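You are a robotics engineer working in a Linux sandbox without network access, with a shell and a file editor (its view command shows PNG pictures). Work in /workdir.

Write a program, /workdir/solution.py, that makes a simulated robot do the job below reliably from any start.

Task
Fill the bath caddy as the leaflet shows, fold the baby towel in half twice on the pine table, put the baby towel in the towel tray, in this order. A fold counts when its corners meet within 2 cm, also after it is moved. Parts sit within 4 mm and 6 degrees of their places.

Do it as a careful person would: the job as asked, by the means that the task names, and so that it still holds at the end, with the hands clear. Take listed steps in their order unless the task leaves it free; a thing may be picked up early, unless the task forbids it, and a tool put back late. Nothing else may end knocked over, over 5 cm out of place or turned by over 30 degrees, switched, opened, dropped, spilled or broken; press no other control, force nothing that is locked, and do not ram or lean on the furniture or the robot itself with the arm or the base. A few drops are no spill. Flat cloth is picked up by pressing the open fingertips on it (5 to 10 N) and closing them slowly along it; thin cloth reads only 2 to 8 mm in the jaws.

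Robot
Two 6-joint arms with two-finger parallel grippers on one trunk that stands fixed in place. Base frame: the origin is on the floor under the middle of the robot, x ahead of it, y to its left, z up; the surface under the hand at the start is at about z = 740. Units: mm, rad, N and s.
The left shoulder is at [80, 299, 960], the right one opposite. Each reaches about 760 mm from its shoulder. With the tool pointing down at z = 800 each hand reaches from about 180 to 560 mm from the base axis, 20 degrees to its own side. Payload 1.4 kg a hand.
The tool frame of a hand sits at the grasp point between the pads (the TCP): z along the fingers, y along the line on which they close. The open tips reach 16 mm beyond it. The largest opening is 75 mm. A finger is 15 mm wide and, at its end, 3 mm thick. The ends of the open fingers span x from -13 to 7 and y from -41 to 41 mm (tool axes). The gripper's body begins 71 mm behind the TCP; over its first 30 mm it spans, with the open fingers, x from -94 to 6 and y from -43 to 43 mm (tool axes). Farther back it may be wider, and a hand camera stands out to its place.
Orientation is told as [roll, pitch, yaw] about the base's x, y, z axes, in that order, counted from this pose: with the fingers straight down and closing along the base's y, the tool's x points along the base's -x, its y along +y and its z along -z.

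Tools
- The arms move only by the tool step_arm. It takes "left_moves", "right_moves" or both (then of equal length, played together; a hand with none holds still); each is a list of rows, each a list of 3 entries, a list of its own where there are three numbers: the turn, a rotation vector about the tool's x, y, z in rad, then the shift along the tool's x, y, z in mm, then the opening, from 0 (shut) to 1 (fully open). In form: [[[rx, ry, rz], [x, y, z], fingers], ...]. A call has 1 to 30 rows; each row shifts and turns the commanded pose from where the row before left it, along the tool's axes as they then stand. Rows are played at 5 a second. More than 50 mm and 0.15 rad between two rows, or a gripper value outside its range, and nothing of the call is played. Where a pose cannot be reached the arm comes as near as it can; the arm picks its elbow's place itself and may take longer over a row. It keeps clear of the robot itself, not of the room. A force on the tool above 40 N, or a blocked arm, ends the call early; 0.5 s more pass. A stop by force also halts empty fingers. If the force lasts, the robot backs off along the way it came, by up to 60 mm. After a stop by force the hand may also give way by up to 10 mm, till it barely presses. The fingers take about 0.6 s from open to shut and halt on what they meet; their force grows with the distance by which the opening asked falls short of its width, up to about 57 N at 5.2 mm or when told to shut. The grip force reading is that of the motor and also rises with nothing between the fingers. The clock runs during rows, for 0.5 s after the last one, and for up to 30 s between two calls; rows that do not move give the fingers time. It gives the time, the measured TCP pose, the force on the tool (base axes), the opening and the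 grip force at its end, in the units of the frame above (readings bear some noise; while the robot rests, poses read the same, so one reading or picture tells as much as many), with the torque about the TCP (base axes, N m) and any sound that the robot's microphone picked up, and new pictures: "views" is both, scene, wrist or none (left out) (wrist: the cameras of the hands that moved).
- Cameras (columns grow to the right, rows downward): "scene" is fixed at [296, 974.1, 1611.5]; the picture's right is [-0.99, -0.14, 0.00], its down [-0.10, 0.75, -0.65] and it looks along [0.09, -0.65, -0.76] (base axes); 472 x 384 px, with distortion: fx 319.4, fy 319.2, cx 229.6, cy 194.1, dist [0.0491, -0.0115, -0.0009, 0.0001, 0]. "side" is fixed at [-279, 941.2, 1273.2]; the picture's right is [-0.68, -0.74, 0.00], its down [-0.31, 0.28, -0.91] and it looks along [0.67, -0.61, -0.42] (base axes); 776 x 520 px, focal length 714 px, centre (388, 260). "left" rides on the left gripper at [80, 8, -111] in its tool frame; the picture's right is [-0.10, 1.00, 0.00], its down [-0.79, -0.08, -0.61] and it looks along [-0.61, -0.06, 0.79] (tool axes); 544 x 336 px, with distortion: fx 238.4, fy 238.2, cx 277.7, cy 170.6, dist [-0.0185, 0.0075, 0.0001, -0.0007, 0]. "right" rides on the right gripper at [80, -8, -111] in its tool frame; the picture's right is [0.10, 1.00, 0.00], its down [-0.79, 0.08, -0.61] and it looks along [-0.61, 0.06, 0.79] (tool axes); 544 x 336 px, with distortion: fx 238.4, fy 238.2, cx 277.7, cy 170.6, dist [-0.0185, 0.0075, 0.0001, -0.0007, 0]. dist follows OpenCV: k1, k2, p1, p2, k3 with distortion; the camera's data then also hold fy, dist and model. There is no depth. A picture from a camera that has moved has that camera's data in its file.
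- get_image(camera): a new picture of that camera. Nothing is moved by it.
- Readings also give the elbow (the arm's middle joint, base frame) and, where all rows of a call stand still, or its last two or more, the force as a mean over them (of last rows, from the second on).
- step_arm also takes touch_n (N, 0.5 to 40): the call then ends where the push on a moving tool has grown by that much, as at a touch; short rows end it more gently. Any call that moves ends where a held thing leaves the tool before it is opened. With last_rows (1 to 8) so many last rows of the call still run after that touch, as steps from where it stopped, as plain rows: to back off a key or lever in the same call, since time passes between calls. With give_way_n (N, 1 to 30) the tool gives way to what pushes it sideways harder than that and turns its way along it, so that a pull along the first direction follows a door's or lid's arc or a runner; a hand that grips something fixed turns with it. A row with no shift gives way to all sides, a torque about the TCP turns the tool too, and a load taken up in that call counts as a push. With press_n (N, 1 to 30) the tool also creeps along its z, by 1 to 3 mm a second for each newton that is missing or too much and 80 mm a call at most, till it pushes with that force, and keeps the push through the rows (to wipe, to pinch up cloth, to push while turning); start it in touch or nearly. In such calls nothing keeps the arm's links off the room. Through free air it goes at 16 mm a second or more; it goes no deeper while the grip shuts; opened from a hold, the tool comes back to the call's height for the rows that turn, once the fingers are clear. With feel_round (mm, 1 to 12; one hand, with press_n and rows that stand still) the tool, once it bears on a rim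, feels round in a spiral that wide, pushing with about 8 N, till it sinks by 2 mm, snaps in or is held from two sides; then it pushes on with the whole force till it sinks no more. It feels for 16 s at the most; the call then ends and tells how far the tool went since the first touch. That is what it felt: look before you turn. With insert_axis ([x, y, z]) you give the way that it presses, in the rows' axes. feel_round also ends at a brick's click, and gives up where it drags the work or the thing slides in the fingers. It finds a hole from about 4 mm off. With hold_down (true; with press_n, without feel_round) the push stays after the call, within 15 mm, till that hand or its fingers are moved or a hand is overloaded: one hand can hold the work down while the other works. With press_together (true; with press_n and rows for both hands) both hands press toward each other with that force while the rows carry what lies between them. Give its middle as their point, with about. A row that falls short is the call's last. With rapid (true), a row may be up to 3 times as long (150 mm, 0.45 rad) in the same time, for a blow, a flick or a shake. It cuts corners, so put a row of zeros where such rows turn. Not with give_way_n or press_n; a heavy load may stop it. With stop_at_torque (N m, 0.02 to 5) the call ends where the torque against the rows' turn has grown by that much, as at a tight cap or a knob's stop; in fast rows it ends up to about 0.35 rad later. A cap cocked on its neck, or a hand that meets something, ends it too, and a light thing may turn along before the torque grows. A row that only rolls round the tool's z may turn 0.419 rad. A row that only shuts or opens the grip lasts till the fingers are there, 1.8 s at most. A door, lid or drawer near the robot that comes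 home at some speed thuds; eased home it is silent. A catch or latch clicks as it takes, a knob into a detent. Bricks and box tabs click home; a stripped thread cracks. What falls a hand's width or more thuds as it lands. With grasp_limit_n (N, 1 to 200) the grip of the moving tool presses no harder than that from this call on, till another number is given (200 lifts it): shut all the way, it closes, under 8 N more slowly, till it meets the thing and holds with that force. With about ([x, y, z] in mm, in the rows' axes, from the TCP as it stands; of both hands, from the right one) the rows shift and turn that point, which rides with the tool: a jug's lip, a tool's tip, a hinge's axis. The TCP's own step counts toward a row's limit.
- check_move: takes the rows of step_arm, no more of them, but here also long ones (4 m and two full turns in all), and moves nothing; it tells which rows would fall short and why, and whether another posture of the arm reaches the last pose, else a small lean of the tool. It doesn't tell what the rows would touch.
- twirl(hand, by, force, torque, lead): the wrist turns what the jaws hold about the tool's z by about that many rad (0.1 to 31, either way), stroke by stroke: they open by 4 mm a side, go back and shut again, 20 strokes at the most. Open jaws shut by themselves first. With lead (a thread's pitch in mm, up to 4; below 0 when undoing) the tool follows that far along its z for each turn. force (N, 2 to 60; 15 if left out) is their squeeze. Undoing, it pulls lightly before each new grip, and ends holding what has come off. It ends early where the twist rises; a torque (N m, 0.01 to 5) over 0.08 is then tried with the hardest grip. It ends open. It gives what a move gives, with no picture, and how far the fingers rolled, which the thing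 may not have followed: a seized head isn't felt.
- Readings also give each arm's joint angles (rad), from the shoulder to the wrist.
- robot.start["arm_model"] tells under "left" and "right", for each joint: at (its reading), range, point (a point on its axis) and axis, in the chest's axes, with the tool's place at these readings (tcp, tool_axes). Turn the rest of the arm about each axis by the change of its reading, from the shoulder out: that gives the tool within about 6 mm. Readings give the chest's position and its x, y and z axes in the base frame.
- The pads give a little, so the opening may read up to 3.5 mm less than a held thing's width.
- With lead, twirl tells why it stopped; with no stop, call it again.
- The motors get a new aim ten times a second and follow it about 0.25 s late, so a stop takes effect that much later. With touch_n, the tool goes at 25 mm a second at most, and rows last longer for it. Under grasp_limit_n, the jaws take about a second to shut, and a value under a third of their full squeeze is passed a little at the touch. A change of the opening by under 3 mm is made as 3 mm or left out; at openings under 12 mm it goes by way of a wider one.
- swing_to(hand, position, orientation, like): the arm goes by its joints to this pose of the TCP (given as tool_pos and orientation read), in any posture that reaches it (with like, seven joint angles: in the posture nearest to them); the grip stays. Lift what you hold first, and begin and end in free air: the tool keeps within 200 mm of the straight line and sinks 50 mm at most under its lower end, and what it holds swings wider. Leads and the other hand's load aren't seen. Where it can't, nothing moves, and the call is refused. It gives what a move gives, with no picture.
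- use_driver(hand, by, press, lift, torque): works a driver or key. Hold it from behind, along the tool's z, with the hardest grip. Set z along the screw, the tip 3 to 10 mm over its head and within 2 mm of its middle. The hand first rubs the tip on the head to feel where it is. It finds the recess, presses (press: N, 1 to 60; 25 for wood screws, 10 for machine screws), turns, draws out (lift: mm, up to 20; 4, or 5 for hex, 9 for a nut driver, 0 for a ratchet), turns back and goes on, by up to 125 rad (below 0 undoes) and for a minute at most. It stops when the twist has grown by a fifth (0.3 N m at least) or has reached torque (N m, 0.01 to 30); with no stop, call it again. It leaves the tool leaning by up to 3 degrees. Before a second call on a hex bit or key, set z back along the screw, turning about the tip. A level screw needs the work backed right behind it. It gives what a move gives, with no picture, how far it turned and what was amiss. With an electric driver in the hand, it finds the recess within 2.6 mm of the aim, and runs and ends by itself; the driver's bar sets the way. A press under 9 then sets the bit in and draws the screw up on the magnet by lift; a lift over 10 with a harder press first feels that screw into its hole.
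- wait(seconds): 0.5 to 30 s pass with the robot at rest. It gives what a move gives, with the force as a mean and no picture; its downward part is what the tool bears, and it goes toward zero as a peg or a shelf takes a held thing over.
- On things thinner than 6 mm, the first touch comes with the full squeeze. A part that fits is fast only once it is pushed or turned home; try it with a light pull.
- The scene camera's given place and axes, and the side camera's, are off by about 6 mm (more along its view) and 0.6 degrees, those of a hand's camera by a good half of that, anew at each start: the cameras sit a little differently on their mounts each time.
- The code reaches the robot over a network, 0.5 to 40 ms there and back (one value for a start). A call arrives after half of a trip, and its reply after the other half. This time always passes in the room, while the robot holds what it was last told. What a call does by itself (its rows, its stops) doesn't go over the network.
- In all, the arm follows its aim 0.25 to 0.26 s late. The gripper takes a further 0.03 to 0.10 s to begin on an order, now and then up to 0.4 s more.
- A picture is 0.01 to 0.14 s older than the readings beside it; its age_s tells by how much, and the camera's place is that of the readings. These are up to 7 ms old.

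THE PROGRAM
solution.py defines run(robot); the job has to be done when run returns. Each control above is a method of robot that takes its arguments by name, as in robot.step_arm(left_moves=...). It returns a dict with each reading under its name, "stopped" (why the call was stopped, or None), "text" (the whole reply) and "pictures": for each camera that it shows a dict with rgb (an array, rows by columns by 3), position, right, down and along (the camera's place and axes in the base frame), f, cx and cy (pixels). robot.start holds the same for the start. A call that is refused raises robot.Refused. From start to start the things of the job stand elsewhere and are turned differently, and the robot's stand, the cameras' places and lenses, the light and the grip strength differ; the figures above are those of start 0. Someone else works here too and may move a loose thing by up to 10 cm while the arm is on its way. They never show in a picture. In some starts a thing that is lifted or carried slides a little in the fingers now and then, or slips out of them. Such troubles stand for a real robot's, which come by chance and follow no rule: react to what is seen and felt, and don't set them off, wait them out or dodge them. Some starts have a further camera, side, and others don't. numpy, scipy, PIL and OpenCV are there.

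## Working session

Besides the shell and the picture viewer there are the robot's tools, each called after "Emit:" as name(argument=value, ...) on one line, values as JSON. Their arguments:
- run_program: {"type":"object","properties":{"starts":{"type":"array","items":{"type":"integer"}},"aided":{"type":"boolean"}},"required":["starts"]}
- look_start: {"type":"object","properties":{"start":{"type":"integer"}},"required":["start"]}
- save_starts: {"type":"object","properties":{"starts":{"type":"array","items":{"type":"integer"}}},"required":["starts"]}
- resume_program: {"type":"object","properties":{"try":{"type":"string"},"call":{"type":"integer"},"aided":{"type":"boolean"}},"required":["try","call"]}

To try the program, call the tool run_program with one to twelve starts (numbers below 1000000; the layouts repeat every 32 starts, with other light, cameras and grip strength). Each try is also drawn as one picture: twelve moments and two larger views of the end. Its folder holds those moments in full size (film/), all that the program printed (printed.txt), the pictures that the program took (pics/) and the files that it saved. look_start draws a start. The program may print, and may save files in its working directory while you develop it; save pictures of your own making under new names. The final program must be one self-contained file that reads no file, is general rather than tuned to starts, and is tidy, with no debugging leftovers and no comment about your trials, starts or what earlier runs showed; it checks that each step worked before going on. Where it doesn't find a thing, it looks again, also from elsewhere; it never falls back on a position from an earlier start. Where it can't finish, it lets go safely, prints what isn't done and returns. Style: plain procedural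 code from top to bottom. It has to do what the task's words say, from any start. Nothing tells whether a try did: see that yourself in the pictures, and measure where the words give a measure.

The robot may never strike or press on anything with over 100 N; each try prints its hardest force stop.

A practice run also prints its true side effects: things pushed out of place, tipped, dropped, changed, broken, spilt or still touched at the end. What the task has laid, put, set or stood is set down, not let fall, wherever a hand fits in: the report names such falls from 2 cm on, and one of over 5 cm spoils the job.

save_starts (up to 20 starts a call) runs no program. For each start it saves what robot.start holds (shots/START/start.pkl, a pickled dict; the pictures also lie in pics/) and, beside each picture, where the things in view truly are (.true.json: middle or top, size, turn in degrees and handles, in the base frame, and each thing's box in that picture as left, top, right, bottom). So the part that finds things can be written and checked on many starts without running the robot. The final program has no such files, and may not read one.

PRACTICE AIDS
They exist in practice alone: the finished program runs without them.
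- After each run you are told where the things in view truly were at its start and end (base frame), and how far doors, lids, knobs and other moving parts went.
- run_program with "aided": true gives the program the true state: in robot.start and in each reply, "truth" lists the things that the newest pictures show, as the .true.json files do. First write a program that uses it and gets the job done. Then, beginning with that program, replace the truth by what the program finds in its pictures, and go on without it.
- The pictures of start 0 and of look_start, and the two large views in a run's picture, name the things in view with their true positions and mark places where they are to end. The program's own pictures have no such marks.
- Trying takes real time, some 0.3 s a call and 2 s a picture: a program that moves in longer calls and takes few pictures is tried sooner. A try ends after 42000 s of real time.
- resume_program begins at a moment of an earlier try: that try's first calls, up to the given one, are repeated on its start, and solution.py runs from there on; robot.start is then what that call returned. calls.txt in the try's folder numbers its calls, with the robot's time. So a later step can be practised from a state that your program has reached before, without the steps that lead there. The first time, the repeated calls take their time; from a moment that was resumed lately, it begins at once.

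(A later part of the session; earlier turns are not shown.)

```bash
cd /workdir && cat src/p4_things.py src/p5_plan.py
```

```text
# ---------------------------------------------------------------- the things
# Each has its frame at the middle of its foot. A grip is the point that is held, how far the
# tips reach past it, the width there, the directions in which the jaws may close and how little
# it is liked. A release is a lift and a tilt off the place that make room for the fingers.

FLOOR = 6.0
YAWS = 24
ANY_WAY, ACROSS_Y, ACROSS_X = range(YAWS), (0, YAWS // 2), (YAWS // 4, 3 * YAWS // 4)


def new_thing(name, place, parts, solids, grips, **traits):
    traits = dict(dict(alike=YAWS, socket=False, rim=34.0, foot=0.0, stand=None, squeeze=35.0, sway=(12, 8, 25), releases=[], fallen=[rot_x(np.pi / 2)]), **traits)
    return Record(name=name, place=np.array([*place, FLOOR]), parts=parts, solids=solids, grips=grips,
                  points=np.vstack([points for points, _ in parts]), pose=None, placed=False, alarms=0, spurned=[], **traits)


def bottle(name, colours, x, r, h):
    body = turned((2.7, 0.955 * r), (h - 40, 0.965 * r), (h - 31, 0.73 * r + 2.7), (h - 23.5, 0.36 * r + 6.4), (h - 18, 9.7))
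    return new_thing(name, (x, 40), [(body, colours), (turned((h - 18, 12), (h - 2, 12), (h, 10)), "white")],
                     [(0, 0, r, r, r, 0, h - 32), (0, 0, *[r / 2 + 6.5] * 3, 0, h - 22), (0, 0, 12, 12, 12, 0, h)],
                     [((0, 0, z), 11, 2 * r, ANY_WAY, 0) for z in range(max(h - 48, 54), 52, -16)] + [((0, 0, h - 9), 8, 24, ANY_WAY, 4)], socket=True)


def divider(name, x):
    return new_thing(name, (x, -29), [(plate(4, 73.2, 44.7) + 0.9 * UP, "teal")], [(0, 0, 2, 37, 0, 0, 46)],
                     [((0, 0, 35), 14, 4, ACROSS_X, 0)], alike=2, socket=True, rim=27.0, foot=6.0, stand=(0, 0, 9, 28, 0, -6, 15),
                     squeeze=45.0, fallen=[rot_y(np.pi / 2)])


def leaflet_parts():
    """The things for the caddy, in the leaflet's order."""
    body = np.maximum(oval((0, 0, 13.7), (25.5, 18.7, 18.4)), [-99, -99, 0])
    return [
        divider("first divider", -55), divider("second divider", 21),
        new_thing("soap", (-93, -29), [(block(52, 36, (0, 12, 1.5), (3, 12, 0.6), (12, 12, 0), (23, 12, 1.9)), "lilac")],
                  [(0, 0, 26, 18, 10, 0, 24)], [((0, 0, 12), 8, 36, ACROSS_Y, 0), ((0, 0, 14), 5, 52, ACROSS_X, 1)],
                  alike=2, squeeze=20.0, releases=[(9, rot_y(-0.12)), (13, rot_y(-0.12)), (18, rot_y(-0.08))]),
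        new_thing("cream jar", (-17, -29), [(turned((34, 22.7), (44, 22.7), (46, 20.5)), "red"), (turned((1.4, 22.1), (34, 22.1)), "white")],
                  [(0, 0, 23, 23, 23, 0, 47)], [((0, 0, 38), 10, 46, ANY_WAY, 0)], fallen=[rot_x(np.pi / 2), rot_x(np.pi)]),
        new_thing("duck", (59, -29), [(body, "yellow"), (oval((11, 0, 37), [12] * 3), "yellow"), (oval((-21.3, 0, 25.6), [5.6] * 3), "yellow"),
                                      (oval((25.3, 0, 34.8), (4.9, 5.8, 2.6)), "orange")],
                  [(0, 0, 26, 19, 19, 0, 27), (11, 0, 12, 12, 12, 0, 49)],
                  [((0, 0, 14), 10, 37, ACROSS_Y, 0), ((11, 0, 37), 6, 24, [k for k in ANY_WAY if k % 12 not in (4, 5, 6, 7, 8)], 12)],
                  alike=1, squeeze=8.0, sway=(16, 16, 150), fallen=[rot_x(1.4), rot_x(-1.4)]),
        bottle("bath foam bottle", "yellow white", -101, 20, 125), bottle("shampoo bottle", "blue", -45, 18.5, 118),
        bottle("body milk bottle", "pink white", 11, 17, 108), bottle("massage oil bottle", "green", 67, 15, 98),
        new_thing("hairbrush", (116, -35), [(oval((8.1, 0, 105), (8.1, 14, 14)), "white"), (oval((0, 0, 105), (6, 16, 16)), "beech"),
                                            (turned((1, 7.2), (79, 7.3), (89, 5.3)), "beech")],
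                  [(0, 0, 7.5, 7.5, 7.5, 0, 88), (4, 0, 11, 15, 6, 88, 120)], [((4, 0, 104), 14, 20, ACROSS_X, 0)],
                  alike=1, socket=True, sway=(50, 25, 25), foot=5.0, stand=(0, 31, 22, 52, 0, -5, 27), fallen=[rot_y(-np.pi / 2), rot_y(np.pi / 2)]),
        new_thing("thermometer", (116, 37), [(turned((9.5, 4.8), (13.5, 6.25), (99, 6.25), (102.5, 5), (104, 3.5)), "orange")], [(0, 0, 6.5, 6.5, 6.5, 0, 104)],
                  [((0, 0, 60), 12, 13, ANY_WAY, 0), ((0, 0, 88), 12, 13, ANY_WAY, 2)], socket=True, foot=5.0, stand=(0, 0, 22, 22, 22, -5, 27))]


CADDY_SOLIDS = [(0, 40, 133, 31, 0, 0, 40), (115, 0, 18, 71, 0, 0, 40), (0, -69, 133, 2, 0, 0, 33), (-131, 0, 2, 71, 0, 0, 33),
                *[(x, y, 7, 3.5, 0, 0, 33) for x in (-55, 21) for y in (-63.5, 5.5)]]
LEAFLET_SLOPE = 0.47
LEAFLET_SOLID = (100, 0, 100, 212, 0, 0, 300)
ROBOT_SOLIDS = [(40, 0, 135, 450, 0, 780, 878), (60, 300, 55, 55, 50, 860, 1000), (60, -300, 55, 55, 50, 860, 1000)]


def is_upright(pose):
    return pose[1][2, 2] > 0.97


def probe_scores(views, probes, spots, turn):
    """How well points of known colours bear out each of some places, for a thing turned so."""
    total, count = np.zeros(len(spots)), np.full(len(spots), 0.4)
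    for view in views:
        for points, colours in probes:
            pixels = project(view, spots[:, None] + points @ turn.T).reshape(len(spots), -1, 2)
            seen = in_sight(view, pixels) / (len(points) * len(probes))
            total += (sample(colour_map(view, colours), pixels) * seen).sum(1)
            count += seen.sum(1)
    return total / count


def grid(centre, half_x, half_y, step):
    return centre + np.array([[x, y, 0] for x in np.arange(-half_x, half_x + 1, step) for y in np.arange(-half_y, half_y + 1, step)])


def colour_spots(views, thing, height, known):
    """Places near which a picture shows a patch of the thing's colour, of about its size, each with that picture."""
    points, colours = thing.parts[0]
    size = np.sort(np.ptp(points, axis=0))[1:].prod()
    spots = []
    for view in views:
        patch = (colour_map(view, colours.split()[0]) > 0.5) & ~view.hidden
        _, _, stats, middles = cv2.connectedComponentsWithStats(cv2.morphologyEx(np.uint8(patch), cv2.MORPH_OPEN, np.ones((2, 2))))
        for area, spot in zip(stats[1:, 4], on_level(view, middles, TABLE + height)[1:]):
            share = area * (np.linalg.norm(spot - view.p) / view.focal[0]) ** 2 / size
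            if area > 14 and 0.06 < share < 5 and 130 < spot[0] < 860 and -150 < spot[1] < 1000:
                spots.append((min(share, 1) - screened(view.p, 3 * spot[None] - 2 * view.p, known)[0], spot, view))
    chosen = []
    for _, spot, view in sorted(spots, key=lambda item: -item[0]):
        if all(np.linalg.norm(spot - other) > 25 or view is not seen_in for other, seen_in in chosen):
            chosen.append((spot, view))
    return chosen[:18]


def colour_probes(thing):
    """Points spread through each part of a thing, with its colours."""
    random = np.random.default_rng(0)
    return [(random.dirichlet(np.full(len(points), 1.0 / len(points)), 30) @ points, colours) for points, colours in thing.parts]


def fit_resting(views, thing, pose, spread, screens, doubt=1):
    """Fit a resting thing in each picture; doubt is how far the cameras' heights and tilts may be off, in their usual errors.
    Gives the best picture's pose and share, the most points in sight, and how much all the pictures together speak for it."""
    tilt, rise = (5 * doubt, 1.5 * doubt) if is_upright(pose) else (120, 4)
    fits = [fit_outline([view], thing.parts, pose, freedom(pose, [spread, spread, rise], [tilt, tilt, 150]), screens, (12, 8, 5, 3, 2, 2))
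            for view in views if in_sight(view, project(view, placed(thing.points, pose))).any()]
    pose, share, _ = max(fits, key=lambda fit: (fit[1] - 0.3) * min(fit[2], 70), default=(pose, 0, 0))
    return Record(pose=pose, share=share, count=max((fit[2] for fit in fits), default=0),
                  support=sum((fit[1] - 0.3) * min(fit[2], 70) for fit in fits))


def search_thing(views, thing, tip, others, hints):
    """The best fit of a thing anywhere on the table, standing (tip is no turn) or tipped over, or None."""
    standing = tip[2, 2] > 0.9
    lift = thing.foot if standing else -(thing.points @ tip[2]).min()
    middle, solids = thing.parts[0][0].mean(0), gather(others)
    probes = colour_probes(thing)
    yaws = np.linspace(0, 2 * np.pi / (thing.alike if standing else 1), 1 if standing and thing.alike == YAWS else YAWS, endpoint=False)

    def is_free(pose):
        return clearance(np.array([[*placed(middle, pose), 0]]), solids) > 2

    guesses = []
    for spot, view in colour_spots(views, thing, lift + middle @ tip[2], solids) + [(spot, None) for spot in hints]:
        options = []
        for turn in (rot_z(yaw) @ tip for yaw in yaws):
            spots = grid(np.r_[(spot - turn @ middle)[:2], TABLE + lift], *[21 if len(yaws) > 1 else 48] * 2, 3)
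            scores = probe_scores(views, probes, spots, turn) + (probe_scores([view], probes, spots, turn) if view else 0.5)
            options.append((scores.max(), (spots[scores.argmax()], turn)))
        guesses += sorted((option for option in options if is_free(option[1])), key=lambda item: -item[0])[:3]
    fits = [fit_resting(views, thing, pose, 10, gather(others + [(pose, [thing.stand])]) if standing and thing.stand else solids)
            for score, pose in sorted(guesses, key=lambda item: -item[0])[:14] if score > 0.6]
    return max((fit for fit in fits if is_free(fit.pose) and fit.share > 0.45 and fit.support > 6), key=lambda fit: fit.support, default=None)


def find_leaflet(views):
    """The pose of the leaflet's foot: white above it, wood before and beside it."""
    margin = [[LEAFLET_SLOPE * z, y, z] for z in (7, 14) for y in range(-200, 201, 25)] + [[LEAFLET_SLOPE * z, y, z] for z in (40, 80, 120) for y in (-203, 203)]
    wood = [[-9, y, 0] for y in range(-200, 201, 25)] + [[x, y, 0] for x in (0, 5, 10, 15) for y in (-222, 222)]
    probes = [(np.array(margin, float), "white"), (np.array(wood, float), "pine")]
    spots = grid(np.array([700, 400, TABLE]), 200, 300, 10)
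    scores = [(probe_scores(views, probes, spots, rot_z(yaw)), yaw) for yaw in np.radians(np.arange(-36, 37, 3))]
    best, yaw = max(scores, key=lambda item: item[0].max())
    return (spots[best.argmax()], rot_z(yaw)), best.max()


# ------------------------------------------------------------------ planning

LEANS = np.arange(-1.3, 1.31, 0.1)
APPROACH = 70.0
GRIP_GAP, RELEASE_GAP = 7.0, 2.0
PALM = np.array([[x, y, -70, 17] for x in (-79, -56, -32, -9) for y in (-28, 0, 28)] + [[-44, 0, z, 33] for z in (-100, -130, -166)]
                + [[x, 8, -125, 16] for x in (5, 30, 55)] + [[88, 8, -118, 23]], float)


def finger_spheres(opening):
    """Spheres (x, y, z, radius) that fill the two fingers."""
    spheres = []
    for z in (14.5, 10, 5, 0, -6, -13, -21, -30, -40, -52):
        radius = np.interp(z, [-47, -27, -7, 3, 16], [23, 15, 9, 6, 3]) / 2
        back = np.interp(z, [-48, -42, -33, -7, 16], [-93, -63, -45, -23, -5])
        spheres += [[x, side * (opening / 2 + radius), z, radius] for side in (1, -1)
                    for x in np.linspace(back + radius, 7 - radius, int((7 - back) / max(2 * radius, 7)) + 2)]
    return np.array(spheres)


def hand_spheres(opening):
    return np.vstack([finger_spheres(opening), PALM])


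def arm_spheres(arm, q, spheres):
    """The tool's spheres and those of the wrist and forearm, in the room."""
    p, R, points, axes = chain(arm, q + arm.offsets)
    links = [[*points[4] - 63 * axes[4], 42], [*points[3], 48], [*0.7 * points[3] + 0.3 * points[2], 45]]
    return np.vstack([np.c_[spheres[:, :3] @ R.T + p, spheres[:, 3]], links])


def bodies(world, but=()):
    """The pose and solids of all that is known to stand about."""
    found = [((np.zeros(3), np.eye(3)), ROBOT_SOLIDS), (world.caddy, CADDY_SOLIDS), *world.stands.values()]
    if world.leaflet is not None:
        found.append(((world.leaflet[0], world.leaflet[1] @ rot_y(np.arctan(LEAFLET_SLOPE))), [LEAFLET_SOLID]))
    return found + [(thing.pose, thing.solids) for thing in world.things
                    if thing.pose is not None and all(thing is not other for other in but)]


def obstacles(world, but=()):
    return gather(bodies(world, but))


def in_caddy(world, point):
    return np.abs(placed(point, invert(world.caddy))[:2] / [133, 71]).max() < 1


def grip_gap(world, thing):
    """How far from each side of a thing the open jaws come down."""
    return 4.0 if in_caddy(world, thing.pose[0]) and not thing.socket else GRIP_GAP


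def lowest(spheres):
    return (spheres[:, 2] - spheres[:, 3]).min()


def grasps_of(thing):
    """Every way to hold a thing, with the tool's pose in the thing's frame; those that leave its foot out of sight
    are disliked, and so are those like one that has failed."""
    own = gather([((np.zeros(3), np.eye(3)), thing.solids)])
    grasps = []
    for number, (point, bite, width, ways, dislike) in enumerate(thing.grips):
        for way in ways:
            for step, lean in enumerate(LEANS):
                R = tool_axes(2 * np.pi * way / YAWS, lean)
                p = point - R[:, 2] * (16 - bite)
                if clearance(np.c_[PALM[:, :3] @ R.T + p, PALM[:, 3]], own) > 1:
                    across, _, along = (placed(thing.points, invert((p, R))) - [80, 8, -111]).T
                    unseen = np.clip(((across / along).max() + 0.12) / 0.03, 0, 3) ** 2
                    tried = sum(number == key[0] and abs(wrap(way - key[1], YAWS)) < 3 and abs(step - key[2]) < 3 for key in thing.spurned)
                    grasps.append(Record(key=(number, way, step), tool=(p, R), point=np.array(point, float), width=width,
                                         dislike=dislike + unseen + 4 * tried))
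    return grasps


def grasp_cost(arm, solids, pose, grasp, spheres, lift):
    """How awkward it is to come to a thing at this pose with open jaws, and to lift it; inf if it can't be done."""
    p, R = compose(pose, grasp.tool)
    if R[2, 2] > -0.2 or abs(R[2, 1]) > 0.3:
        return np.inf
    postures = []
    for offset in (0 * UP, lift * UP, -APPROACH * R[:, 2], lift / 2 * UP, -APPROACH / 2 * R[:, 2]):
        postures.append(motors_for(arm, p + offset, R))
        if slack(postures[-1]) < 0.035:
            return np.inf
    spheres = np.vstack([arm_spheres(arm, q, spheres) for q in postures])
    free, room, bend = clearance(spheres, solids), min(map(slack, postures)), min(elbow_bend(arm, q) for q in postures)
    if free < 0 or lowest(spheres) < TABLE + 0.5:
        return np.inf
    return ((max(10 - free, 0) / 3) ** 2 + (max(0.15 - room, 0) / 0.07) ** 2 + (max(1.15 - bend, 0) / 0.25) ** 2
            + 3 * (1 + R[2, 2]) * (3 if R[2, 0] > 0 else 1) + (postures[0][5] / 2) ** 2)


def grasp_costs(arm, solids, pose, grasps, gap, lift):
    hands = {width: hand_spheres(min(width + 2 * gap, 75)) for width in {grasp.width for grasp in grasps}}
    return np.array([grasp_cost(arm, solids, pose, grasp, hands[grasp.width], lift) for grasp in grasps])


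def ways_to_put(arm, solids, thing, grasps, pose, lift):
    """For each grasp, the cost of setting the thing at a pose or at the best one that is alike, and that pose."""
    costs = dict(zip((grasp.key for grasp in grasps), grasp_costs(arm, solids, pose, grasps, RELEASE_GAP, lift)))
    best = [min((costs.get((number, (way + turn) % YAWS, step), np.inf), turn) for turn in range(0, YAWS, YAWS // thing.alike))
            for number, way, step in (grasp.key for grasp in grasps)]
    return np.array([cost for cost, _ in best]), [(pose[0], pose[1] @ rot_z(2 * np.pi * turn / YAWS)) for _, turn in best]


def place_of(caddy, thing):
    return compose(caddy, (thing.place, np.eye(3)))


def cheapest(picks, puts, grasps, final):
    costs, poses = puts
    k = (picks + costs).argmin()
    return Record(cost=picks[k] + costs[k], grasp=grasps[k], goal=poses[k], final=final)


def free_spot(solids, avoid=()):
    """An empty spot of the table within easy reach, away from the points to avoid."""
    def worth(spot):
        gap = min([clearance(np.array([[*spot + 20 * UP, 0]]), solids), *(np.linalg.norm(spot - point) - 130 for point in avoid)])
        return min(gap, 90) - 0.1 * np.linalg.norm(spot[:2] - [350, 350])
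    return max(grid(np.array([430, 500, TABLE]), 90, 240, 15), key=worth)


def halts(world, thing, solids):
    """Standing poses at which a thing may be gripped anew: turned where it stands or at its place, or at a free spot."""
    turns = [rot_z(turn) for turn in np.radians([-120, -90, -60, -30, 30, 60, 90, 120])]
    if thing.foot:
        p, R = place_of(world.caddy, thing)
        return [(p, turn @ R) for turn in turns if thing.alike == 1]
    spot = free_spot(solids)
    return ([(thing.pose[0], turn @ rot_z(yaw_of(thing.pose[1]))) for turn in turns if is_upright(thing.pose) and thing.alike < YAWS]
            + [(spot, rot_z(yaw)) for yaw in np.arange(0, 2 * np.pi / thing.alike - 0.01, np.pi / 6)])


def plan_transfer(arm, world, thing, gone=()):
    """The grasp for a thing and the pose to bring it to: its place or, where no grasp does for both, a halt on the way."""
    solids, grasps = obstacles(world, [thing, *gone]), grasps_of(thing)
    dislikes = np.array([grasp.dislike for grasp in grasps])
    picks = grasp_costs(arm, solids, thing.pose, grasps, grip_gap(world, thing), 45) + dislikes
    steep = (np.abs(LEANS[[grasp.key[2] for grasp in grasps]]) - 0.4).clip(0) * 15 * len(thing.spurned) * thing.socket
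    puts = []
    for lift, tilt in [(0, np.eye(3)), *thing.releases]:
        costs, poses = ways_to_put(arm, solids, thing, grasps, compose(place_of(world.caddy, thing), (lift * UP, tilt)), 50 - lift)
        puts.append((costs + lift / 3 + steep, poses))
    plans = [cheapest(picks, put, grasps, True) for put in puts]
    last = np.min([costs for costs, _ in puts], 0) + dislikes
    if min(plan.cost for plan in plans) > 10 + picks.min() + last.min():
        for halt in halts(world, thing, solids):
            costs, poses = ways_to_put(arm, solids, thing, grasps, halt, 50 if thing.foot else 30)
            if halt[0] is thing.pose[0]:
                costs, poses = grasp_costs(arm, solids, halt, grasps, GRIP_GAP, 5), [halt] * len(grasps)
            plans.append(cheapest(picks, (costs, poses), grasps, bool(thing.foot)))
            if np.isfinite(plans[-1].cost):
                plans[-1].cost += 8 + (grasp_costs(arm, solids, halt, grasps, GRIP_GAP, 45) + last).min()
    return min(plans, key=lambda plan: plan.cost)


def plan_aside(arm, world, thing, avoid):
    solids, grasps = obstacles(world, [thing]), grasps_of(thing)
    picks = grasp_costs(arm, solids, thing.pose, grasps, GRIP_GAP, 45) + [grasp.dislike for grasp in grasps]
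    spot = free_spot(solids, avoid)
    return min((cheapest(picks, ways_to_put(arm, solids, thing, grasps, (spot, rot_z(yaw)), 30), grasps, False)
                for yaw in np.arange(0, 2 * np.pi / thing.alike - 0.01, np.pi / 4)), key=lambda plan: plan.cost)


def next_move(arm, world, thing):
    """The thing to move and its plan: this one, or first another that stands in the hand's way."""
    plan = plan_transfer(arm, world, thing)
    ends = [thing.pose[0], place_of(world.caddy, thing)[0]]
    ends += [end - 120 * rot_z(heading(arm, end))[:, 0] for end in ends]
    loose = [other for other in world.things if other is not thing and other.pose is not None and not other.placed and not other.foot]
    loose.sort(key=lambda other: min(np.linalg.norm(other.pose[0] - end) for end in ends))
    for count in range(1, len(loose) + 1 if plan.cost > 20 else 0):
        if plan_transfer(arm, world, thing, loose[:count]).cost < min(plan.cost - 12, 30):
            aside = plan_aside(arm, world, loose[count - 1], ends)
            if np.isfinite(aside.cost):
                return loose[count - 1], aside
    if not np.isfinite(plan.cost):
        raise Trouble("no way to grip the " + thing.name + " was found")
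    return thing, plan


def raised(arm, q, spheres, height):
    """A posture above the given one in which the spheres are over a height, leaning as far as that takes."""
    p, R = forward(arm, q + arm.offsets)
    turn = rot_z(heading(arm, p))
    for lean in sorted(np.arange(-0.7, 0.91, 0.05), key=abs):
        leaned = turn @ rot_y(-lean) @ turn.T @ R
        rise = max(height - p[2] - ((spheres[:, :3] @ leaned[2]) - spheres[:, 3]).min(), 0)
        above = motors_for(arm, p + rise * UP, leaned)
        if slack(above) > 0.02:
            return above
    return q


def route(arm, solids, spheres, goal, least):
    """Postures to a goal on the lowest way over a least height that keeps the spheres clear."""
    def gap(q):
        body = arm_spheres(arm, q, spheres)
        return min(clearance(body, solids), lowest(body) - TABLE)

    wanted, ways = min(22, gap(arm.q) - 2, gap(goal) - 2), []
    for height in np.arange(least, TABLE + 231, 20):
        stops = [arm.q, raised(arm, arm.q, spheres, height), raised(arm, goal, spheres, height), goal]
        legs = [joint_line(a, b, 0.06) for a, b in zip(stops, stops[1:])]
        ways.append((min(min(map(gap, legs[0] + legs[2])) - wanted, min(map(gap, legs[1])) - 22), legs))
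        if ways[-1][0] >= 0:
            break
    return max(ways, key=lambda way: way[0])[1]
```

```bash
cd /workdir && cat src/p6_caddy.py
```

```text
# --------------------------------------------------------- filling the caddy

OVER_ALL = TABLE + 145
SURVEY = [((260, 330, 990), 0, -0.1), ((270, 620, 990), 0.5, 0.1), ((430, 600, 1000), 0.4, 0.4), ((430, 330, 1000), 0, 0.15)]
FURTHER = [((400, 120, 990), -0.2, 0.2), ((230, 170, 1000), -0.3, -0.05), ((330, 480, 990), 1.3, 0.1), ((370, 740, 990), 0.9, 0.65),
           ((540, 450, 990), 0.2, 0.45), ((450, 380, 960), -1.0, 0.1)]


def carried_spheres(arm, thing=None, held=None):
    spheres = hand_spheres(max(arm.grip * 75, arm.width))
    if thing:
        points = placed(thing.points[::len(thing.points) // 70 + 1], held)
        spheres = np.vstack([spheres, np.c_[points, np.ones(len(points))]])
    return spheres


def travel(arm, world, pose, thing=None, held=None):
    """Go over to above a tool pose. Gives the postures that lead down to it."""
    goal = motors_for(arm, *pose)
    if slack(goal) < 0:
        raise Trouble("a pose is out of reach")
    up, over, down = route(arm, obstacles(world, [thing]), carried_spheres(arm, thing, held), goal, TABLE + 60 if thing else OVER_ALL)
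    follow((arm, up + over), rest=2, learn=0.15)
    return down


def levelled(pose):
    return pose[0], rot_z(yaw_of(pose[1]))


def note_pose(world, thing, pose):
    thing.pose = pose
    if thing.stand and is_upright(pose) and not in_caddy(world, pose[0]):
        world.stands[thing.name] = (levelled(pose), [thing.stand])


def refit(views, world, thing):
    """Fit a resting thing anew, from where it was and from where its colours are. Gives the share of its
    outline that the pictures bear out; inf if too little of it is in sight."""
    p, R = thing.pose
    if is_upright(thing.pose):
        p, R = levelled((np.r_[p[:2], TABLE + (FLOOR if in_caddy(world, p) else thing.foot)], R))
    screens = obstacles(world, [thing])
    fit = fit_resting(views, thing, (p, R), 10, screens, 2)
    spots = np.r_[fit.pose[0][:2], p[2]] + grid(np.zeros(3), 27, 27, 3) @ rot_z(yaw_of(fit.pose[1])).T
    scores = probe_scores(views, colour_probes(thing), spots, fit.pose[1])
    if scores.max() > scores[len(scores) // 2] + 0.04:
        other = fit_resting(views, thing, (spots[scores.argmax()], R), 10, screens, 2)
        fit = other if other.share > fit.share + 0.05 and other.support > fit.support + 3 else fit
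    if fit.count >= 25 and fit.share > 0.45 and np.linalg.norm(fit.pose[0] - p) < 42:
        note_pose(world, thing, fit.pose)
    return fit.share if fit.count >= 45 or fit.share > 0.45 else np.inf


def see_caddy(view, world, caddy, spread, screens):
    """The caddy's pose as this picture shows it, from a guess; the world's caddy follows it."""
    for doubt in (spread, 8):
        fit, share, count, _ = fit_caddy(view, caddy, [doubt, doubt, doubt / 2 + 1, 8, 8, 4 * doubt], (2 * doubt + 3, 6, 4, 2, 2), screens)
        if share > 0.55 and count > 30:
            move_caddy(world, fit)
            return fit
    if share < 0.35 and in_sight(view, project(view, placed(CADDY_EDGES[0], caddy))).sum() > 170:
        raise Trouble("the caddy is not where it was")
    return caddy


def move_caddy(world, pose):
    level = np.r_[pose[0][:2], TABLE], rot_z(yaw_of(pose[1]))
    for thing in world.things:
        if thing.placed:
            thing.pose = compose(level, compose(invert(world.caddy), thing.pose))
    world.caddy = level


def contents(world, held=(), moved=(np.zeros(3), np.eye(3))):
    """The solids of the things, with those in the caddy moved by a pose."""
    found = [*held] + [(compose(moved, thing.pose) if thing.placed else thing.pose, thing.solids) for thing in world.things if thing.pose is not None]
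    return gather(found) if found else None


def locate_caddy(views, world):
    """Find the caddy anew if it has been moved."""
    def best_fit(poses):
        screens = [contents(world, [], compose(pose, invert(world.caddy))) for pose in poses]
        return max((fit_caddy(view, pose, [8, 8, 4, 8, 8, 50], (16, 10, 6, 4, 2, 2), screen) for view in views for pose, screen in zip(poses, screens)),
                   key=lambda fit: fit[1] * fit[2])

    fit = best_fit([world.caddy])
    if fit[1] < 0.55 or fit[2] < 70:
        top = [[x, y, 40] for x in range(-128, 129, 16) for y in (13, 67)] + [[x, y, 40] for x in (103, 129) for y in range(-66, 10, 12)]
        wood = [[x, y, 0] for x in range(-128, 129, 16) for y in (-85, 85)] + [[x, y, 0] for x in (-147, 147) for y in range(-64, 65, 16)]
        probes, spots = [(np.array(top, float), "white"), (np.array(wood, float), "pine")], grid(world.caddy[0], 132, 132, 6)
        scores = [(probe_scores(views, probes, spots, turn), turn) for turn in (world.caddy[1] @ rot_z(yaw) for yaw in np.radians(np.arange(-45, 46, 3)))]
        fit = best_fit([(spots[score.argmax()], turn) for score, turn in sorted(scores, key=lambda item: -item[0].max())[:5]])
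    if fit[1] > 0.55 and fit[2] > 70:
        move_caddy(world, fit[0])


def locate(views, world, tipped):
    """Find in the pictures whichever things are not where they were known to be."""
    locate_caddy(views, world)
    for thing in world.things:
        if thing.pose is not None and not thing.placed and refit(views, world, thing) < 0.3:
            thing.pose = None
    for thing in sorted((thing for thing in world.things if thing.pose is None), key=lambda thing: (thing.foot, -thing.solids[0][6])):
        beside = [p + 55 * rot_z(turn)[:, 0] for (p, _), _ in world.stands.values() for turn in np.arange(8) * np.pi / 4]
        fits = [search_thing(views, thing, np.eye(3), bodies(world), beside if thing.stand else [])]
        fits += [search_thing(views, thing, tip, bodies(world), []) for tip in thing.fallen if tipped]
        if any(fits):
            note_pose(world, thing, max(filter(None, fits), key=lambda fit: fit.support).pose)


def survey(arm, world):
    """Look over the table, and from further places while a thing is missing."""
    views, world.doubted = [], False
    for places in (SURVEY, FURTHER):
        for point, yaw, lean in places:
            follow((arm, travel(arm, world, (np.array(point, float), tool_axes(yaw, lean)))), rest=2, learn=0.15)
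            views.append(look(arm))
        if world.leaflet is None:
            world.leaflet = find_leaflet(views)[0]
        locate(views, world, places is FURTHER)
        if all(thing.pose is not None for thing in world.things):
            return


def as_planned(arm, world, thing, planned):
    """Look, and tell whether the thing and its neighbours are where the plan took them to be."""
    view = look(arm)
    for other in world.things:
        near = other.pose is not None and not other.placed and other.alarms < 2 and np.linalg.norm(other.pose[0] - planned[0]) < 220
        if (near or other is thing) and refit([view], world, other) < (0.25 if other is thing else 0.1):
            other.pose, other.alarms, world.doubted = None, other.alarms + 1, True
            return False
    return np.linalg.norm(thing.pose[0] - planned[0]) < 28


def back_out(arm, distance=APPROACH):
    p, R = tool_pose(arm)
    follow((arm, line(arm, (p, R), (p - distance * R[:, 2], R), 18)), learn=0.15)


def holds(arm, grasp):
    return max(grasp.width - 7, 0.4) < arm.width < grasp.width + 5


def pick_up(arm, world, thing, grasp):
    """Grip a thing. Gives its pose in the tool's frame, or None if things were not as planned."""
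    planned, opening = thing.pose, min(grasp.width + 2 * grip_gap(world, thing), 75)
    arm.grip = opening / 75
    p, R = compose(planned, grasp.tool)
    down = travel(arm, world, (p - APPROACH * R[:, 2], R))
    if len(down) > 1 and not as_planned(arm, world, thing, planned):
        return None
    follow((arm, down), rest=2)
    for back in (30, 0):
        if not as_planned(arm, world, thing, planned):
            back_out(arm, APPROACH - 30 if back == 0 else 1)
            return None
        p, R = compose(thing.pose, grasp.tool)
        move(arm, p - back * R[:, 2], R, -14 * R[:, 2], within=3.0 if back else 1.8, step=15)
    set_fingers(arm, 0, grasp_limit_n=thing.squeeze)
    if not holds(arm, grasp):
        set_fingers(arm, opening)
        back_out(arm)
        return None
    return see_gripped(look(arm), world, thing, grasp)


def hand_freedom(view, pose, grasp, shifts, turns):
    """How a held thing's pose may be wrong: across the jaws, between them and away from the camera,
    and turned about the gripped point sideways, about the closing line and about the upright."""
    point, closing = placed(grasp.point, pose), view.tool[1][:, 1]
    return np.hstack([freedom(pose, shifts, [], (point, axes_about(closing, pose[0] - view.p))),
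                      freedom(pose, [], turns, (point, axes_about(closing, UP)))])


def see_gripped(view, world, thing, grasp):
    """The pose in the tool's frame of a thing that the jaws have just shut on."""
    closing = view.tool[1][:, 1]
    pose = thing.pose[0] - closing * ((placed(grasp.point, thing.pose) - view.tool[0]) @ closing), thing.pose[1]
    ways = hand_freedom(view, pose, grasp, [1.5, 0.8, 0.5], thing.sway)
    fit, share, _ = fit_outline([view], thing.parts, pose, ways, obstacles(world, [thing]), (8, 5, 3, 2, 2), sheen=0.5)
    return compose(invert(view.tool), fit if share > 0.4 else pose)


def axes_about(y, z):
    """Axes with this y, and their z as near as can be to the given one."""
    x = unit(np.cross(y, z))
    return np.column_stack([x, y, np.cross(x, y)])


def see_in_hand(view, world, thing, grasp, gripped):
    """The held thing's pose in the tool's frame, from a picture, and whether it has slid since it was gripped.
    Its distance from the camera shows least well, and is changed only by a slide."""
    pose, closing, screens = compose(view.tool, gripped), view.tool[1][:, 1], obstacles(world, [thing])
    ways = hand_freedom(view, pose, grasp, [1.0, 0.8, 1.0], np.multiply(thing.sway, (1, 1.5, 0.4)))
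    firm = slid = fit_outline([view], thing.parts, pose, ways, screens, (5, 3, 2, 2), sheen=0.5)
    if firm[1] < 0.75:
        ways = freedom(pose, [1.0, 0.8, 6], np.maximum(thing.sway, (0, 70, 0)), (placed(grasp.point, pose), axes_about(closing, UP)))
        slid = fit_outline([view], thing.parts, pose, ways, screens, (20, 14, 8, 5, 3, 2, 2), sheen=0.5)
    if slid[1] > max(firm[1] + 0.12, 0.45):
        return compose(invert(view.tool), slid[0]), True
    return compose(invert(view.tool), firm[0]) if firm[1] > 0.35 else gripped, False


def likeliest_error(ray, misses, rim):
    """The error of a held thing's measured foot that is most worth allowing for, when the foot met the rim
    at these measured offsets from its place. It is largest along the camera's ray."""
    draws = np.random.default_rng(0).standard_t(4, (1200, 4))
    errors = 0.8 * draws[:, :3] + 2.5 * draws[:, 3:] * ray
    weights = np.ones(len(errors))
    for offset in misses:
        weights *= 1 - 0.85 * ramp(-np.linalg.norm((offset + errors)[:, :2], axis=1), -1.6, 1.8)
    if misses:
        weights *= 0.02 + np.exp(-((np.clip(np.median(misses, 0)[2] - rim + 0.7, -6, 6) + errors[:, 2]) / 3) ** 2)
    near = np.exp(-((errors[:, None, :2] - errors[:, :2]) ** 2).sum(2) / 3) * weights
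    best = near.sum(1).argmax()
    return np.r_[errors[best, :2], np.average(errors[:, 2], weights=near[best])] if misses else np.zeros(3)


def let_go(arm, world, thing, grasp):
    """Open as far as the neighbours allow, and back out."""
    solids = obstacles(world, [thing])
    gap = next((gap for gap in (8, 6, 4, 3) if clearance(arm_spheres(arm, arm.q, hand_spheres(grasp.width + 2 * gap)), solids) > 2), RELEASE_GAP)
    set_fingers(arm, min(grasp.width + 2 * gap, 75), rows=2)
    back_out(arm)


def put_down(arm, world, thing, plan, hold):
    """Carry the held thing to the plan's goal and set it down there. Where it meets a rim it is lifted,
    and tried where the touches so far leave the most hope."""
    inside, caddy, error, misses = compose(invert(world.caddy), plan.goal), world.caddy, np.zeros(3), []
    tight = thing.socket and (plan.final or thing.stand is not None)
    rim = thing.rim if plan.final else thing.stand[6] if tight else 0
    hover = max(rim, 34) + 5 if tight else 50 + FLOOR - inside[0][2] if plan.final else 10

    def tool_at(height):
        p, R = compose(caddy, inside) if plan.final else plan.goal
        return compose((p + height * UP - error, R), invert(hold.seen))

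    def measure(spread):
        nonlocal caddy
        view = look(arm)
        if not holds(arm, plan.grasp):
            raise Trouble("it slipped out of the fingers")
        hold.seen, slid = see_in_hand(view, world, thing, plan.grasp, hold.gripped)
        if slid:
            hold.gripped = hold.seen
            misses.clear()
        if plan.final:
            caddy = see_caddy(view, world, caddy, spread, contents(world, [(compose(view.tool, hold.seen), thing.solids)]))
        return unit(compose(view.tool, hold.seen)[0] - view.p)

    measure(3)
    down = travel(arm, world, tool_at(56), thing, hold.seen)
    if len(down) > 1:
        measure(5)
    follow((arm, down), rest=2)
    for attempt in range(14 if tight else 6):
        error = likeliest_error(measure(4 if attempt == 0 else 2), misses, rim)
        for again in range(3):
            move(arm, *tool_at(hover), 12 * UP, within=1.0 if tight else 1.6, step=15, about=hold.seen[0])
            if tight and attempt == again == 0:
                measure(2)
            if np.linalg.norm(miss(arm, *tool_at(hover), hold.seen[0])[:2]) < (1.1 if tight else 2):
                break
        offset = hover * UP + sink(arm, *tool_at(hover), hold.seen[0], hover + (1 if thing.socket else 3))
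        if tight and 8 <= offset[2] < rim - 5:
            offset += sink(arm, *tool_pose(arm), hold.seen[0], offset[2] - 2)
        if offset[2] < 8 and (tight or not plan.final or np.linalg.norm(offset[:2]) < 2.3):
            thing.pose = compose(tool_pose(arm), hold.seen)
            return let_go(arm, world, thing, plan.grasp)
        if offset[2] >= 8:
            misses.append(offset - error)
        follow((arm, line(arm, tool_pose(arm), tool_at(hover + 6), 9, hold.seen[0])), learn=0)
    raise Trouble("it did not go into its place")


def look_at_caddy(arm, world, postures):
    """Pictures from some postures (None: from here), with their poses set right by what they show of the caddy."""
    views, fits = [], []
    for q in postures:
        if q is not None:
            follow((arm, travel(arm, world, forward(arm, q + arm.offsets))), rest=2)
        views.append(look(arm))
        fits.append(see_caddy(views[-1], world, world.caddy, 4, contents(world)))
    for view, fit in zip(views, fits):
        view.p, view.R = compose(compose(world.caddy, invert(fit)), (view.p, view.R))
    return views


def sits_right(views, world, thing):
    """Measure a thing at its place in the caddy, and tell whether it sits right; None if too little of it is in sight."""
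    place = place_of(world.caddy, thing)
    start = place[0], rot_z(yaw_of(thing.pose[1]))
    middle = (thing.points.max(0) + thing.points.min(0)) / 2 * UP
    tilt = 60 if thing.socket and len(views) > 1 else 25
    ways = freedom(start, [3, 3, 1.2] if thing.socket else [5, 5, 1.2], [tilt, tilt, 100], (place[0] + 20 * UP, np.eye(3)))
    pose, share, count = fit_outline(views, thing.parts, start, ways, obstacles(world, [thing]))
    if count < 25:
        return None
    thing.pose = pose if share > 0.33 else None
    off = np.linalg.norm((placed(middle, pose) - place[0])[:2])
    turn = abs(wrap(yaw_of(pose[1]) - yaw_of(place[1]), 2 * np.pi / thing.alike)) if thing.alike < YAWS else 0
    wobbles = thing.name == "thermometer" and len(views) > 1 and pose[1][2, 2] < np.cos(0.07)
    return share > 0.33 and (off < 2.9 or thing.socket) and turn < 0.08 and not wobbles


def overlooks(arm, world, thing):
    """Postures, one from each side, in which the hand's camera has the steepest and freest view of a thing's place."""
    place, solids, best = place_of(world.caddy, thing), obstacles(world, [thing]), {}
    points = placed(thing.points[::len(thing.points) // 40 + 1], place)
    for yaw, lean, aside in product(np.arange(-1.8, 1.9, 0.4), np.arange(0, 1, 0.1), (-0.6, -0.3, 0, 0.3, 0.6)):
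        R = rot_z(heading(arm, place[0])) @ rot_y(-lean) @ tool_axes(yaw)
        ray = R @ unit(np.array([-0.25, aside, 0.95]))
        eye = points.mean(0) - 290 * ray
        p = eye - R @ arm.mount[0]
        q = motors_for(arm, p, R)
        if slack(q) > 0.05 and elbow_bend(arm, q) > 0.8 and p[2] > OVER_ALL + 20:
            best[yaw > 0] = min(best.get(yaw > 0, (9, q)), (ray[2] + screened(eye, points, solids).mean(), q), key=lambda item: item[0])
    return [q for _, q in best.values()]


def is_in_place(arm, world, thing):
    """Check a thing that has just been put in; where the first look leaves a doubt, also from above."""
    put = thing.pose
    verdict = sits_right(look_at_caddy(arm, world, [None]), world, thing)
    if not verdict and not thing.socket:
        thing.pose = put
        verdict = sits_right(look_at_caddy(arm, world, overlooks(arm, world, thing)), world, thing)
    return verdict in (True, None)


def lift(arm, height):
    p, R = tool_pose(arm)
    follow((arm, line(arm, (p, R), (p + height * UP, R), 12)))


def turn_in_place(arm, world, thing, plan, held):
    """Give the held thing the plan's direction, a little lifted, and set it down where it stood."""
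    rise, start = 18 if thing.socket else 5, tool_pose(arm)
    p, R = compose((placed(held[0], start), plan.goal[1]), invert(held))
    stops = [start, (start[0] + rise * UP, start[1]), (p + rise * UP, R), (p, R)]
    follow((arm, [q for a, b in zip(stops, stops[1:]) for q in line(arm, a, b, 15, held[0])]), learn=0)
    thing.pose = compose(tool_pose(arm), held)
    let_go(arm, world, thing, plan.grasp)


def transfer(arm, world, thing, plan):
    """Carry out one plan; a thing that can't be set down there is put back. Tells whether it could be gripped."""
    near = np.linalg.norm((plan.goal[0] - thing.pose[0])[:2]) < (5 if thing.socket else 15) and is_upright(thing.pose)
    held = pick_up(arm, world, thing, plan.grasp)
    if held is None:
        return False
    if near and (not plan.final or thing.name == "hairbrush"):
        turn_in_place(arm, world, thing, plan, held)
        return True
    hold, back = Record(gripped=held, seen=held), Record(grasp=plan.grasp, goal=levelled(compose(tool_pose(arm), held)), final=False)
    was_upright, thing.pose, thing.placed = is_upright(thing.pose), None, False
    try:
        lift(arm, 45)
        put_down(arm, world, thing, plan, hold)
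    except Trouble:
        if holds(arm, plan.grasp) and arm.grip == 0 and was_upright:
            put_down(arm, world, thing, back, hold)
        raise
    return True


def recover(arm, world):
    """Lower whatever is still held till it rests, let go and get clear."""
    p, R = tool_pose(arm)
    try:
        if arm.grip == 0 and arm.width > 0.4:
            sink(arm, p, R, np.zeros(3), min(p[2] - TABLE - 15, 90))
    except Trouble as trouble:
        print("While letting go: %s" % trouble)
    try:
        set_fingers(arm, min(arm.width + 6, 75), rows=2)
        back_out(arm, 40)
    except Trouble as trouble:
        print("While getting clear: %s" % trouble)
    world.doubted = True


def fill_in(arm, world, thing):
    """Bring one thing to its place in the caddy."""
    for attempt in range(8):
        if thing.pose is None or world.doubted:
            survey(arm, world)
        if thing.pose is None:
            raise Trouble("the " + thing.name + " was not found")
        moved, plan = next_move(arm, world, thing)
        try:
            if transfer(arm, world, moved, plan) and plan.final:
                thing.placed = is_in_place(arm, world, thing)
        except Trouble as trouble:
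            print("While moving the %s: %s" % (moved.name, trouble))
            moved.spurned.append(plan.grasp.key)
            recover(arm, world)
        if thing.placed:
            return
    raise Trouble("the " + thing.name + " is not in its place")


def fill_caddy(arm, world):
    """Put all things into the caddy, look it over, and set right what doesn't sit right."""
    for attempt in range(4):
        for thing in world.things:
            if not thing.placed:
                fill_in(arm, world, thing)
        views = look_at_caddy(arm, world, calibration_postures(arm, world.caddy, 4))
        for thing in world.things:
            thing.placed = sits_right(views, world, thing) in (True, None)
        if all(thing.placed for thing in world.things):
            return
    raise Trouble("not all things sit right in the caddy")
```

```bash
cd /workdir && cat dev/spy.py dev/tail_x.py; cat tmp/ln.sh tmp/ts.py tmp/ed.py
```

```text
# ---- dev logging by wrapping
import functools,traceback
NAMES={'first divider':'caddy divider','second divider':'caddy divider','soap':'baby soap','duck':'little duck','thermometer':'bath thermometer','hairbrush':'baby hairbrush'}
G=Record(robot=None,truth=[],world=None,pic=0)
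def true_of(thing,near=None):
    c=[t for t in G.truth if t['name']==NAMES.get(thing.name,thing.name)]
    if not c: return None
    return min(c,key=lambda t:np.linalg.norm(np.array(t['centre'])-near)) if near is not None else c[0]
def centre_of(thing):
    pts=np.vstack([p for p,_ in thing.parts]);c=pts.max(0)/2+(0.5 if 'jar' in thing.name else -.5 if 'brush' in thing.name else .2 if 'divider' in thing.name else 0)
    return c*[0,0,1]+([3,0,0] if 'brush' in thing.name else 0)
def err(thing,pose):
    if pose is None: return 'None'
    c=placed(centre_of(thing),pose);t=true_of(thing,c)
    if t is None: return 'notruth'
    e=c-t['centre'];s='e%.0f,%.0f,%.0f'%tuple(e)
    if thing.alike<3: s+=' y%.0f'%np.degrees(wrap(yaw_of(pose[1])-np.radians(t['yaw']),2*np.pi/thing.alike))
    return s+' t%.0f/%s'%(np.degrees(np.arccos(min(pose[1][2,2],1))),t.get('tilt'))
def in_caddy_true(thing):
    c=[t for t in G.truth if t['name']=='bath caddy']
    if not c: return 'nocaddy'
    c=c[0];cp=(np.array([*c['centre'][:2],740.]),rot_z(np.radians(c['yaw'])));pl=place_of(cp,thing);w=placed(centre_of(thing),pl);t=true_of(thing,w)
    if t is None: return 'unseen'
    return 'TRUE off %s yaw %.0f tilt %s'%((t['centre']-w)@cp[1],np.degrees(wrap(np.radians(t['yaw']-c['yaw']),2*np.pi/thing.alike)) if thing.alike<3 else 0,t.get('tilt'))
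def spy(name,after=None,before=None):
    f=globals()[name]
    @functools.wraps(f)
    def g(*a,**k):
        if before: before(*a,**k)
        r=f(*a,**k)
        if after: after(r,*a,**k)
        return r
    globals()[name]=g
LASTFIT=[]
def _look(r,arm):
    G.truth=G.robot.last.get('truth',[]);G.view=r;r.n=G.robot.n
    if KEEP: pickle.dump((pack(r),G.truth),open('v%d.pkl'%r.n,'wb'))
KEEP=True
def pack(v):
    d={k:x for k,x in vars(v).items() if k in('rgb','hidden','p','R','focal','centre','dist','tool','angles')};d['rgb']=cv2.imencode('.png',v.rgb)[1];d['hidden']=cv2.imencode('.png',v.hidden.astype(np.uint8))[1];return d
spy('look',_look)
spy('fit_outline',lambda r,*a,**k:LASTFIT.append('s%.2f n%d'%r[1:]))
spy('fit_caddy',lambda r,*a,**k:LASTFIT.append('cs%.2f n%d'%r[1:3]))
V=1
def _refit(r,views,world,thing,*a):
    if thing is G.thing or r<.3: P('  refit',G.robot.n,thing.name,'%.2f'%r,LASTFIT[-1],err(thing,thing.pose))
G.thing=None
spy('refit',_refit)
spy('see_in_hand',lambda r,view,world,thing,grasp,held:P('  SLID' if r[1] else '  hand',G.robot.n,LASTFIT[-2:],err(thing,compose(view.tool,r[0])),'d',r[0][0]-held[0],rot_vector(r[0][1]@held[1].T)*1e3,'w',G.robot.arms[0].width),lambda *a:LASTFIT.clear())
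spy('likeliest_error',lambda r,ray,misses,rim:P('  AIM',r,len(misses)) if misses else None)
def _sb(arm,p,R,about,depth): G.m0=miss(arm,p,R,about)
spy('sink',lambda r,arm,p,R,about,depth:P('  SINK',G.robot.n,'h %.1f'%(depth-1+r[2]),'miss',G.m0,'at',r[:2],'end',-miss(arm,p,R,about)[:2]),_sb)
spy('see_caddy',lambda r,view,world,caddy,*a:P('  caddy',LASTFIT[-1],(r[0]-caddy[0],rot_vector(r[1]@caddy[1].T)*1e3)))
spy('move',lambda r,arm,p,R,back=None,**k:P('  move',G.robot.n,r) if back is not None and np.linalg.norm(r)>2 else None)
def _nm(r,arm,world,thing):
    m,pl=r;G.thing=m;P('PLAN',G.robot.n,m.name,'final' if pl.final else pl.goal[0],'c%.0f'%pl.cost,pl.grasp.key[:2],'l%.1f'%LEANS[pl.grasp.key[2]],m.pose[0])
spy('next_move',_nm)
spy('pick_up',lambda r,arm,world,thing,grasp:P(' picked',G.robot.n,r is not None,'w',arm.width,LASTFIT[-1:],None if r is None else (placed(thing.pose[0],invert(tool_pose(arm)))-r[0])))
spy('let_go',None,lambda arm,world,thing,grasp:P(' letgo',G.robot.n,'z %.1f'%(thing.pose[0][2]-744),G.robot.last.get(arm.hand+'_force')))
spy('sits_right',lambda r,views,world,thing:P(' SITS' if len(views)==1 else ' FINAL',G.robot.n,thing.name,r,LASTFIT[-1],None if thing.pose is None else (placed(centre_of(thing),compose(invert(world.caddy),thing.pose))-thing.place-centre_of(thing),round(np.degrees(wrap(yaw_of(thing.pose[1])-yaw_of(world.caddy[1])))),'t%.0f'%np.degrees(np.arccos(min(thing.pose[1][2,2],1)))),in_caddy_true(thing)))
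def _survey(r,arm,world):
    G.truth=G.robot.get_image(camera='scene').get('truth',[])
    P('survey',G.robot.n,[(t.name[:5],err(t,t.pose)) for t in world.things if not t.placed],world.leaflet[0])
spy('survey',_survey)
spy('fill_in',None,lambda arm,world,thing:P('==',thing.name,'mark',mark(G.robot)))
def started(robot):
    import os,glob
    G.robot=robot
def auto_resume(robot):
    """find the state file of the resumed moment from RESUME table"""
    import glob,os
    p=np.array(robot.start['left_tool_pos']);best=None
    for run,n in RESUME:
        r,L,Rt=resume(robot,run,n);d=np.linalg.norm(forward(as_drawn(L),L.q)[0]-p)
        if best is None or d<best[0]: best=(d,r,L,Rt,run,n)
    P('resumed',best[0],best[4:]);G.robot=best[1]
    for a in best[2:4]: a.robot=best[1]
    return best[1:4]
_follow=follow
def follow(*tracks,**k):
    r=_follow(*tracks,**k);arm,ps=tracks[0]
    if arm.hand=='left' and G.thing is not None:
        e=forward(arm,ps[-1]+arm.offsets)[0]-tool_pose(arm)[0]
        if k.get('settle'): print(json.dumps([G.robot.n,list(ps[-1]),list(ps[-5]),list(arm.q),list(arm.command),list(gear_angles(arm)),list(e)]),file=_g,flush=True)
    return r
_g=open('land.txt','w')

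spy('recover',None,lambda arm,world:P('RECOVER',G.robot.n,G.thing.name,str(sys.exc_info()[1])[:90],tool_pose(arm)[0],[(t['centre'],t.get('tilt'),t.get('yaw')) for t in G.robot.get_image(camera='scene').get('truth',[]) if t['name']==NAMES.get(G.thing.name,G.thing.name)]))

spy('regain_command',None,lambda arm,reply:P('REGAIN',G.robot.n,arm.hand,reply['stopped'],(arm.command-arm.q)*1e3))
def run(robot):
    robot=Counted(robot);G.robot=robot;L,Rt,cad=setup(robot);robot.arms=[L,Rt];robot.cap=1050
    world=robot.extra=Record(caddy=cad,things=leaflet_parts(),leaflet=None,stands={},doubted=True)
    try:
        for t in world.things:
            try: fill_in(L,world,t)
            except Exception: P(traceback.format_exc()[-400:])
        if all(t.placed for t in world.things):
            try: fill_caddy(L,world)
            except Exception: P(traceback.format_exc()[-400:])
    except Cap: P('Error: CAP')
    robot.cap=1e9
    G.truth=robot.get_image(camera='scene').get('truth',[])
    for t in world.things: P('END',t.name,t.placed,in_caddy_true(t))
    swing(L,motors_for(L,[300,330,1000],tool_axes(0,.1)));P('mark',mark(robot))
#!/bin/bash
for d in $(ls -d /workdir/runs/* | tail -${1:-1}); do echo "# $(basename $d)"; grep -v "^resumed\|^SNAP a\|^ pre\|^ EDGE" $d/log.txt | cut -c1-${2:-170}; cp $d/watch.png /workdir/tmp/a.png 2>/dev/null; done
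# ts.py RUN: per start, corners in the towel's own frame at each stage
import sys,re,glob,numpy as np
np.set_printoptions(precision=0,suppress=True,linewidth=200)
def f(v): return '(%3d %3d)'%tuple(np.round(v[:2]))
for run in sys.argv[1].split(','):
  for d in sorted(glob.glob('/workdir/runs/%s*'%run),key=lambda d:int(d.split('start')[-1])):
    out=[];stage=None;yaw=0;grip='';rows=[]
    L=open(d+'/log.txt').read().split('\n')
    for i,l in enumerate(L):
        if l.startswith('STAGE'): stage=int(l.split()[1]);n=l.split()[2]
        if l.startswith(' GRIP'): grip=re.sub(r"\[\('.*",'',l[5:]).strip()
        if l.startswith(('TROUBLE','REGAIN','MESS','Error','Trace')): rows.append('    '+l[:110])
        if l.startswith('SNAP') and '[' in l and l.split()[1] in('grip','fold1','fold2','tray'):
            tag=l.split()[1];c=np.array(l[l.index('[')+1:l.index(']')].split(),float).reshape(4,3)
            if tag=='fold1' or (tag=='grip' and stage==0):
                e=c[3]-c[2];yaw=np.arctan2(e[1],e[0])-np.pi/2
            a=yaw
            if tag=='tray':
                m=next((x for x in L[:i][::-1] if x.startswith('TRAY ')),'');t=re.search(r'yaw (\S+)',m);a=np.radians(float(t.group(1))) if t else yaw
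            R=np.array([[np.cos(a),-np.sin(a),0],[np.sin(a),np.cos(a),0],[0,0,1]]);r=(c-c[3])@R
            if stage==0:
                if tag=='fold1' and abs(r[0,0])<100: rows.append('  F1 @%s %s L%s R%s z%s'%(n,grip,f(r[0]),f(r[1]-r[2]),c[:2,2]-740))
            elif tag=='grip' and stage==1: g1='g L%s R%s'%(f(r[0]),f(r[1]-r[2]))
            else:
                mx=max(np.linalg.norm((p-q)[:2]) for p in c for q in c)
                rows.append('  %-5s @%s L2%s L3%s L4%s z%s max %2.0f %s'%(tag,n,f(r[0]),f(r[1]),f(r[2]),c[:3,2]-740,mx,(grip+' '+g1) if tag=='fold2' else grip if tag=='grip' else ''))
        if l.startswith('TRAYFIT'): rows.append('    '+re.sub(r'\s+',' ',re.sub(r'rel \[.*?\]','',l[12:]))[:100])
    print(d.split('/')[-1]);print('\n'.join(rows))

import re
def sub(f,a,b,n=1):
    f='/workdir/src/'+f+'.py' if '/' not in f else f
    s=open(f).read();assert s.count(a)>=1,(f,a);open(f,'w').write(s.replace(a,b) if n==0 else s.replace(a,b,n))
def subdef(f,name,new):
    f='/workdir/src/'+f+'.py' if '/' not in f else f
    s=open(f).read();a=s.index('def %s('%name);m=re.search(r'\n\n\n',s[a:]);b=a+m.start() if m else len(s.rstrip('\n'))
    open(f,'w').write(s[:a]+new.strip('\n')+s[b:] if new.strip() else s[:a]+s[b:].lstrip('\n'))
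```

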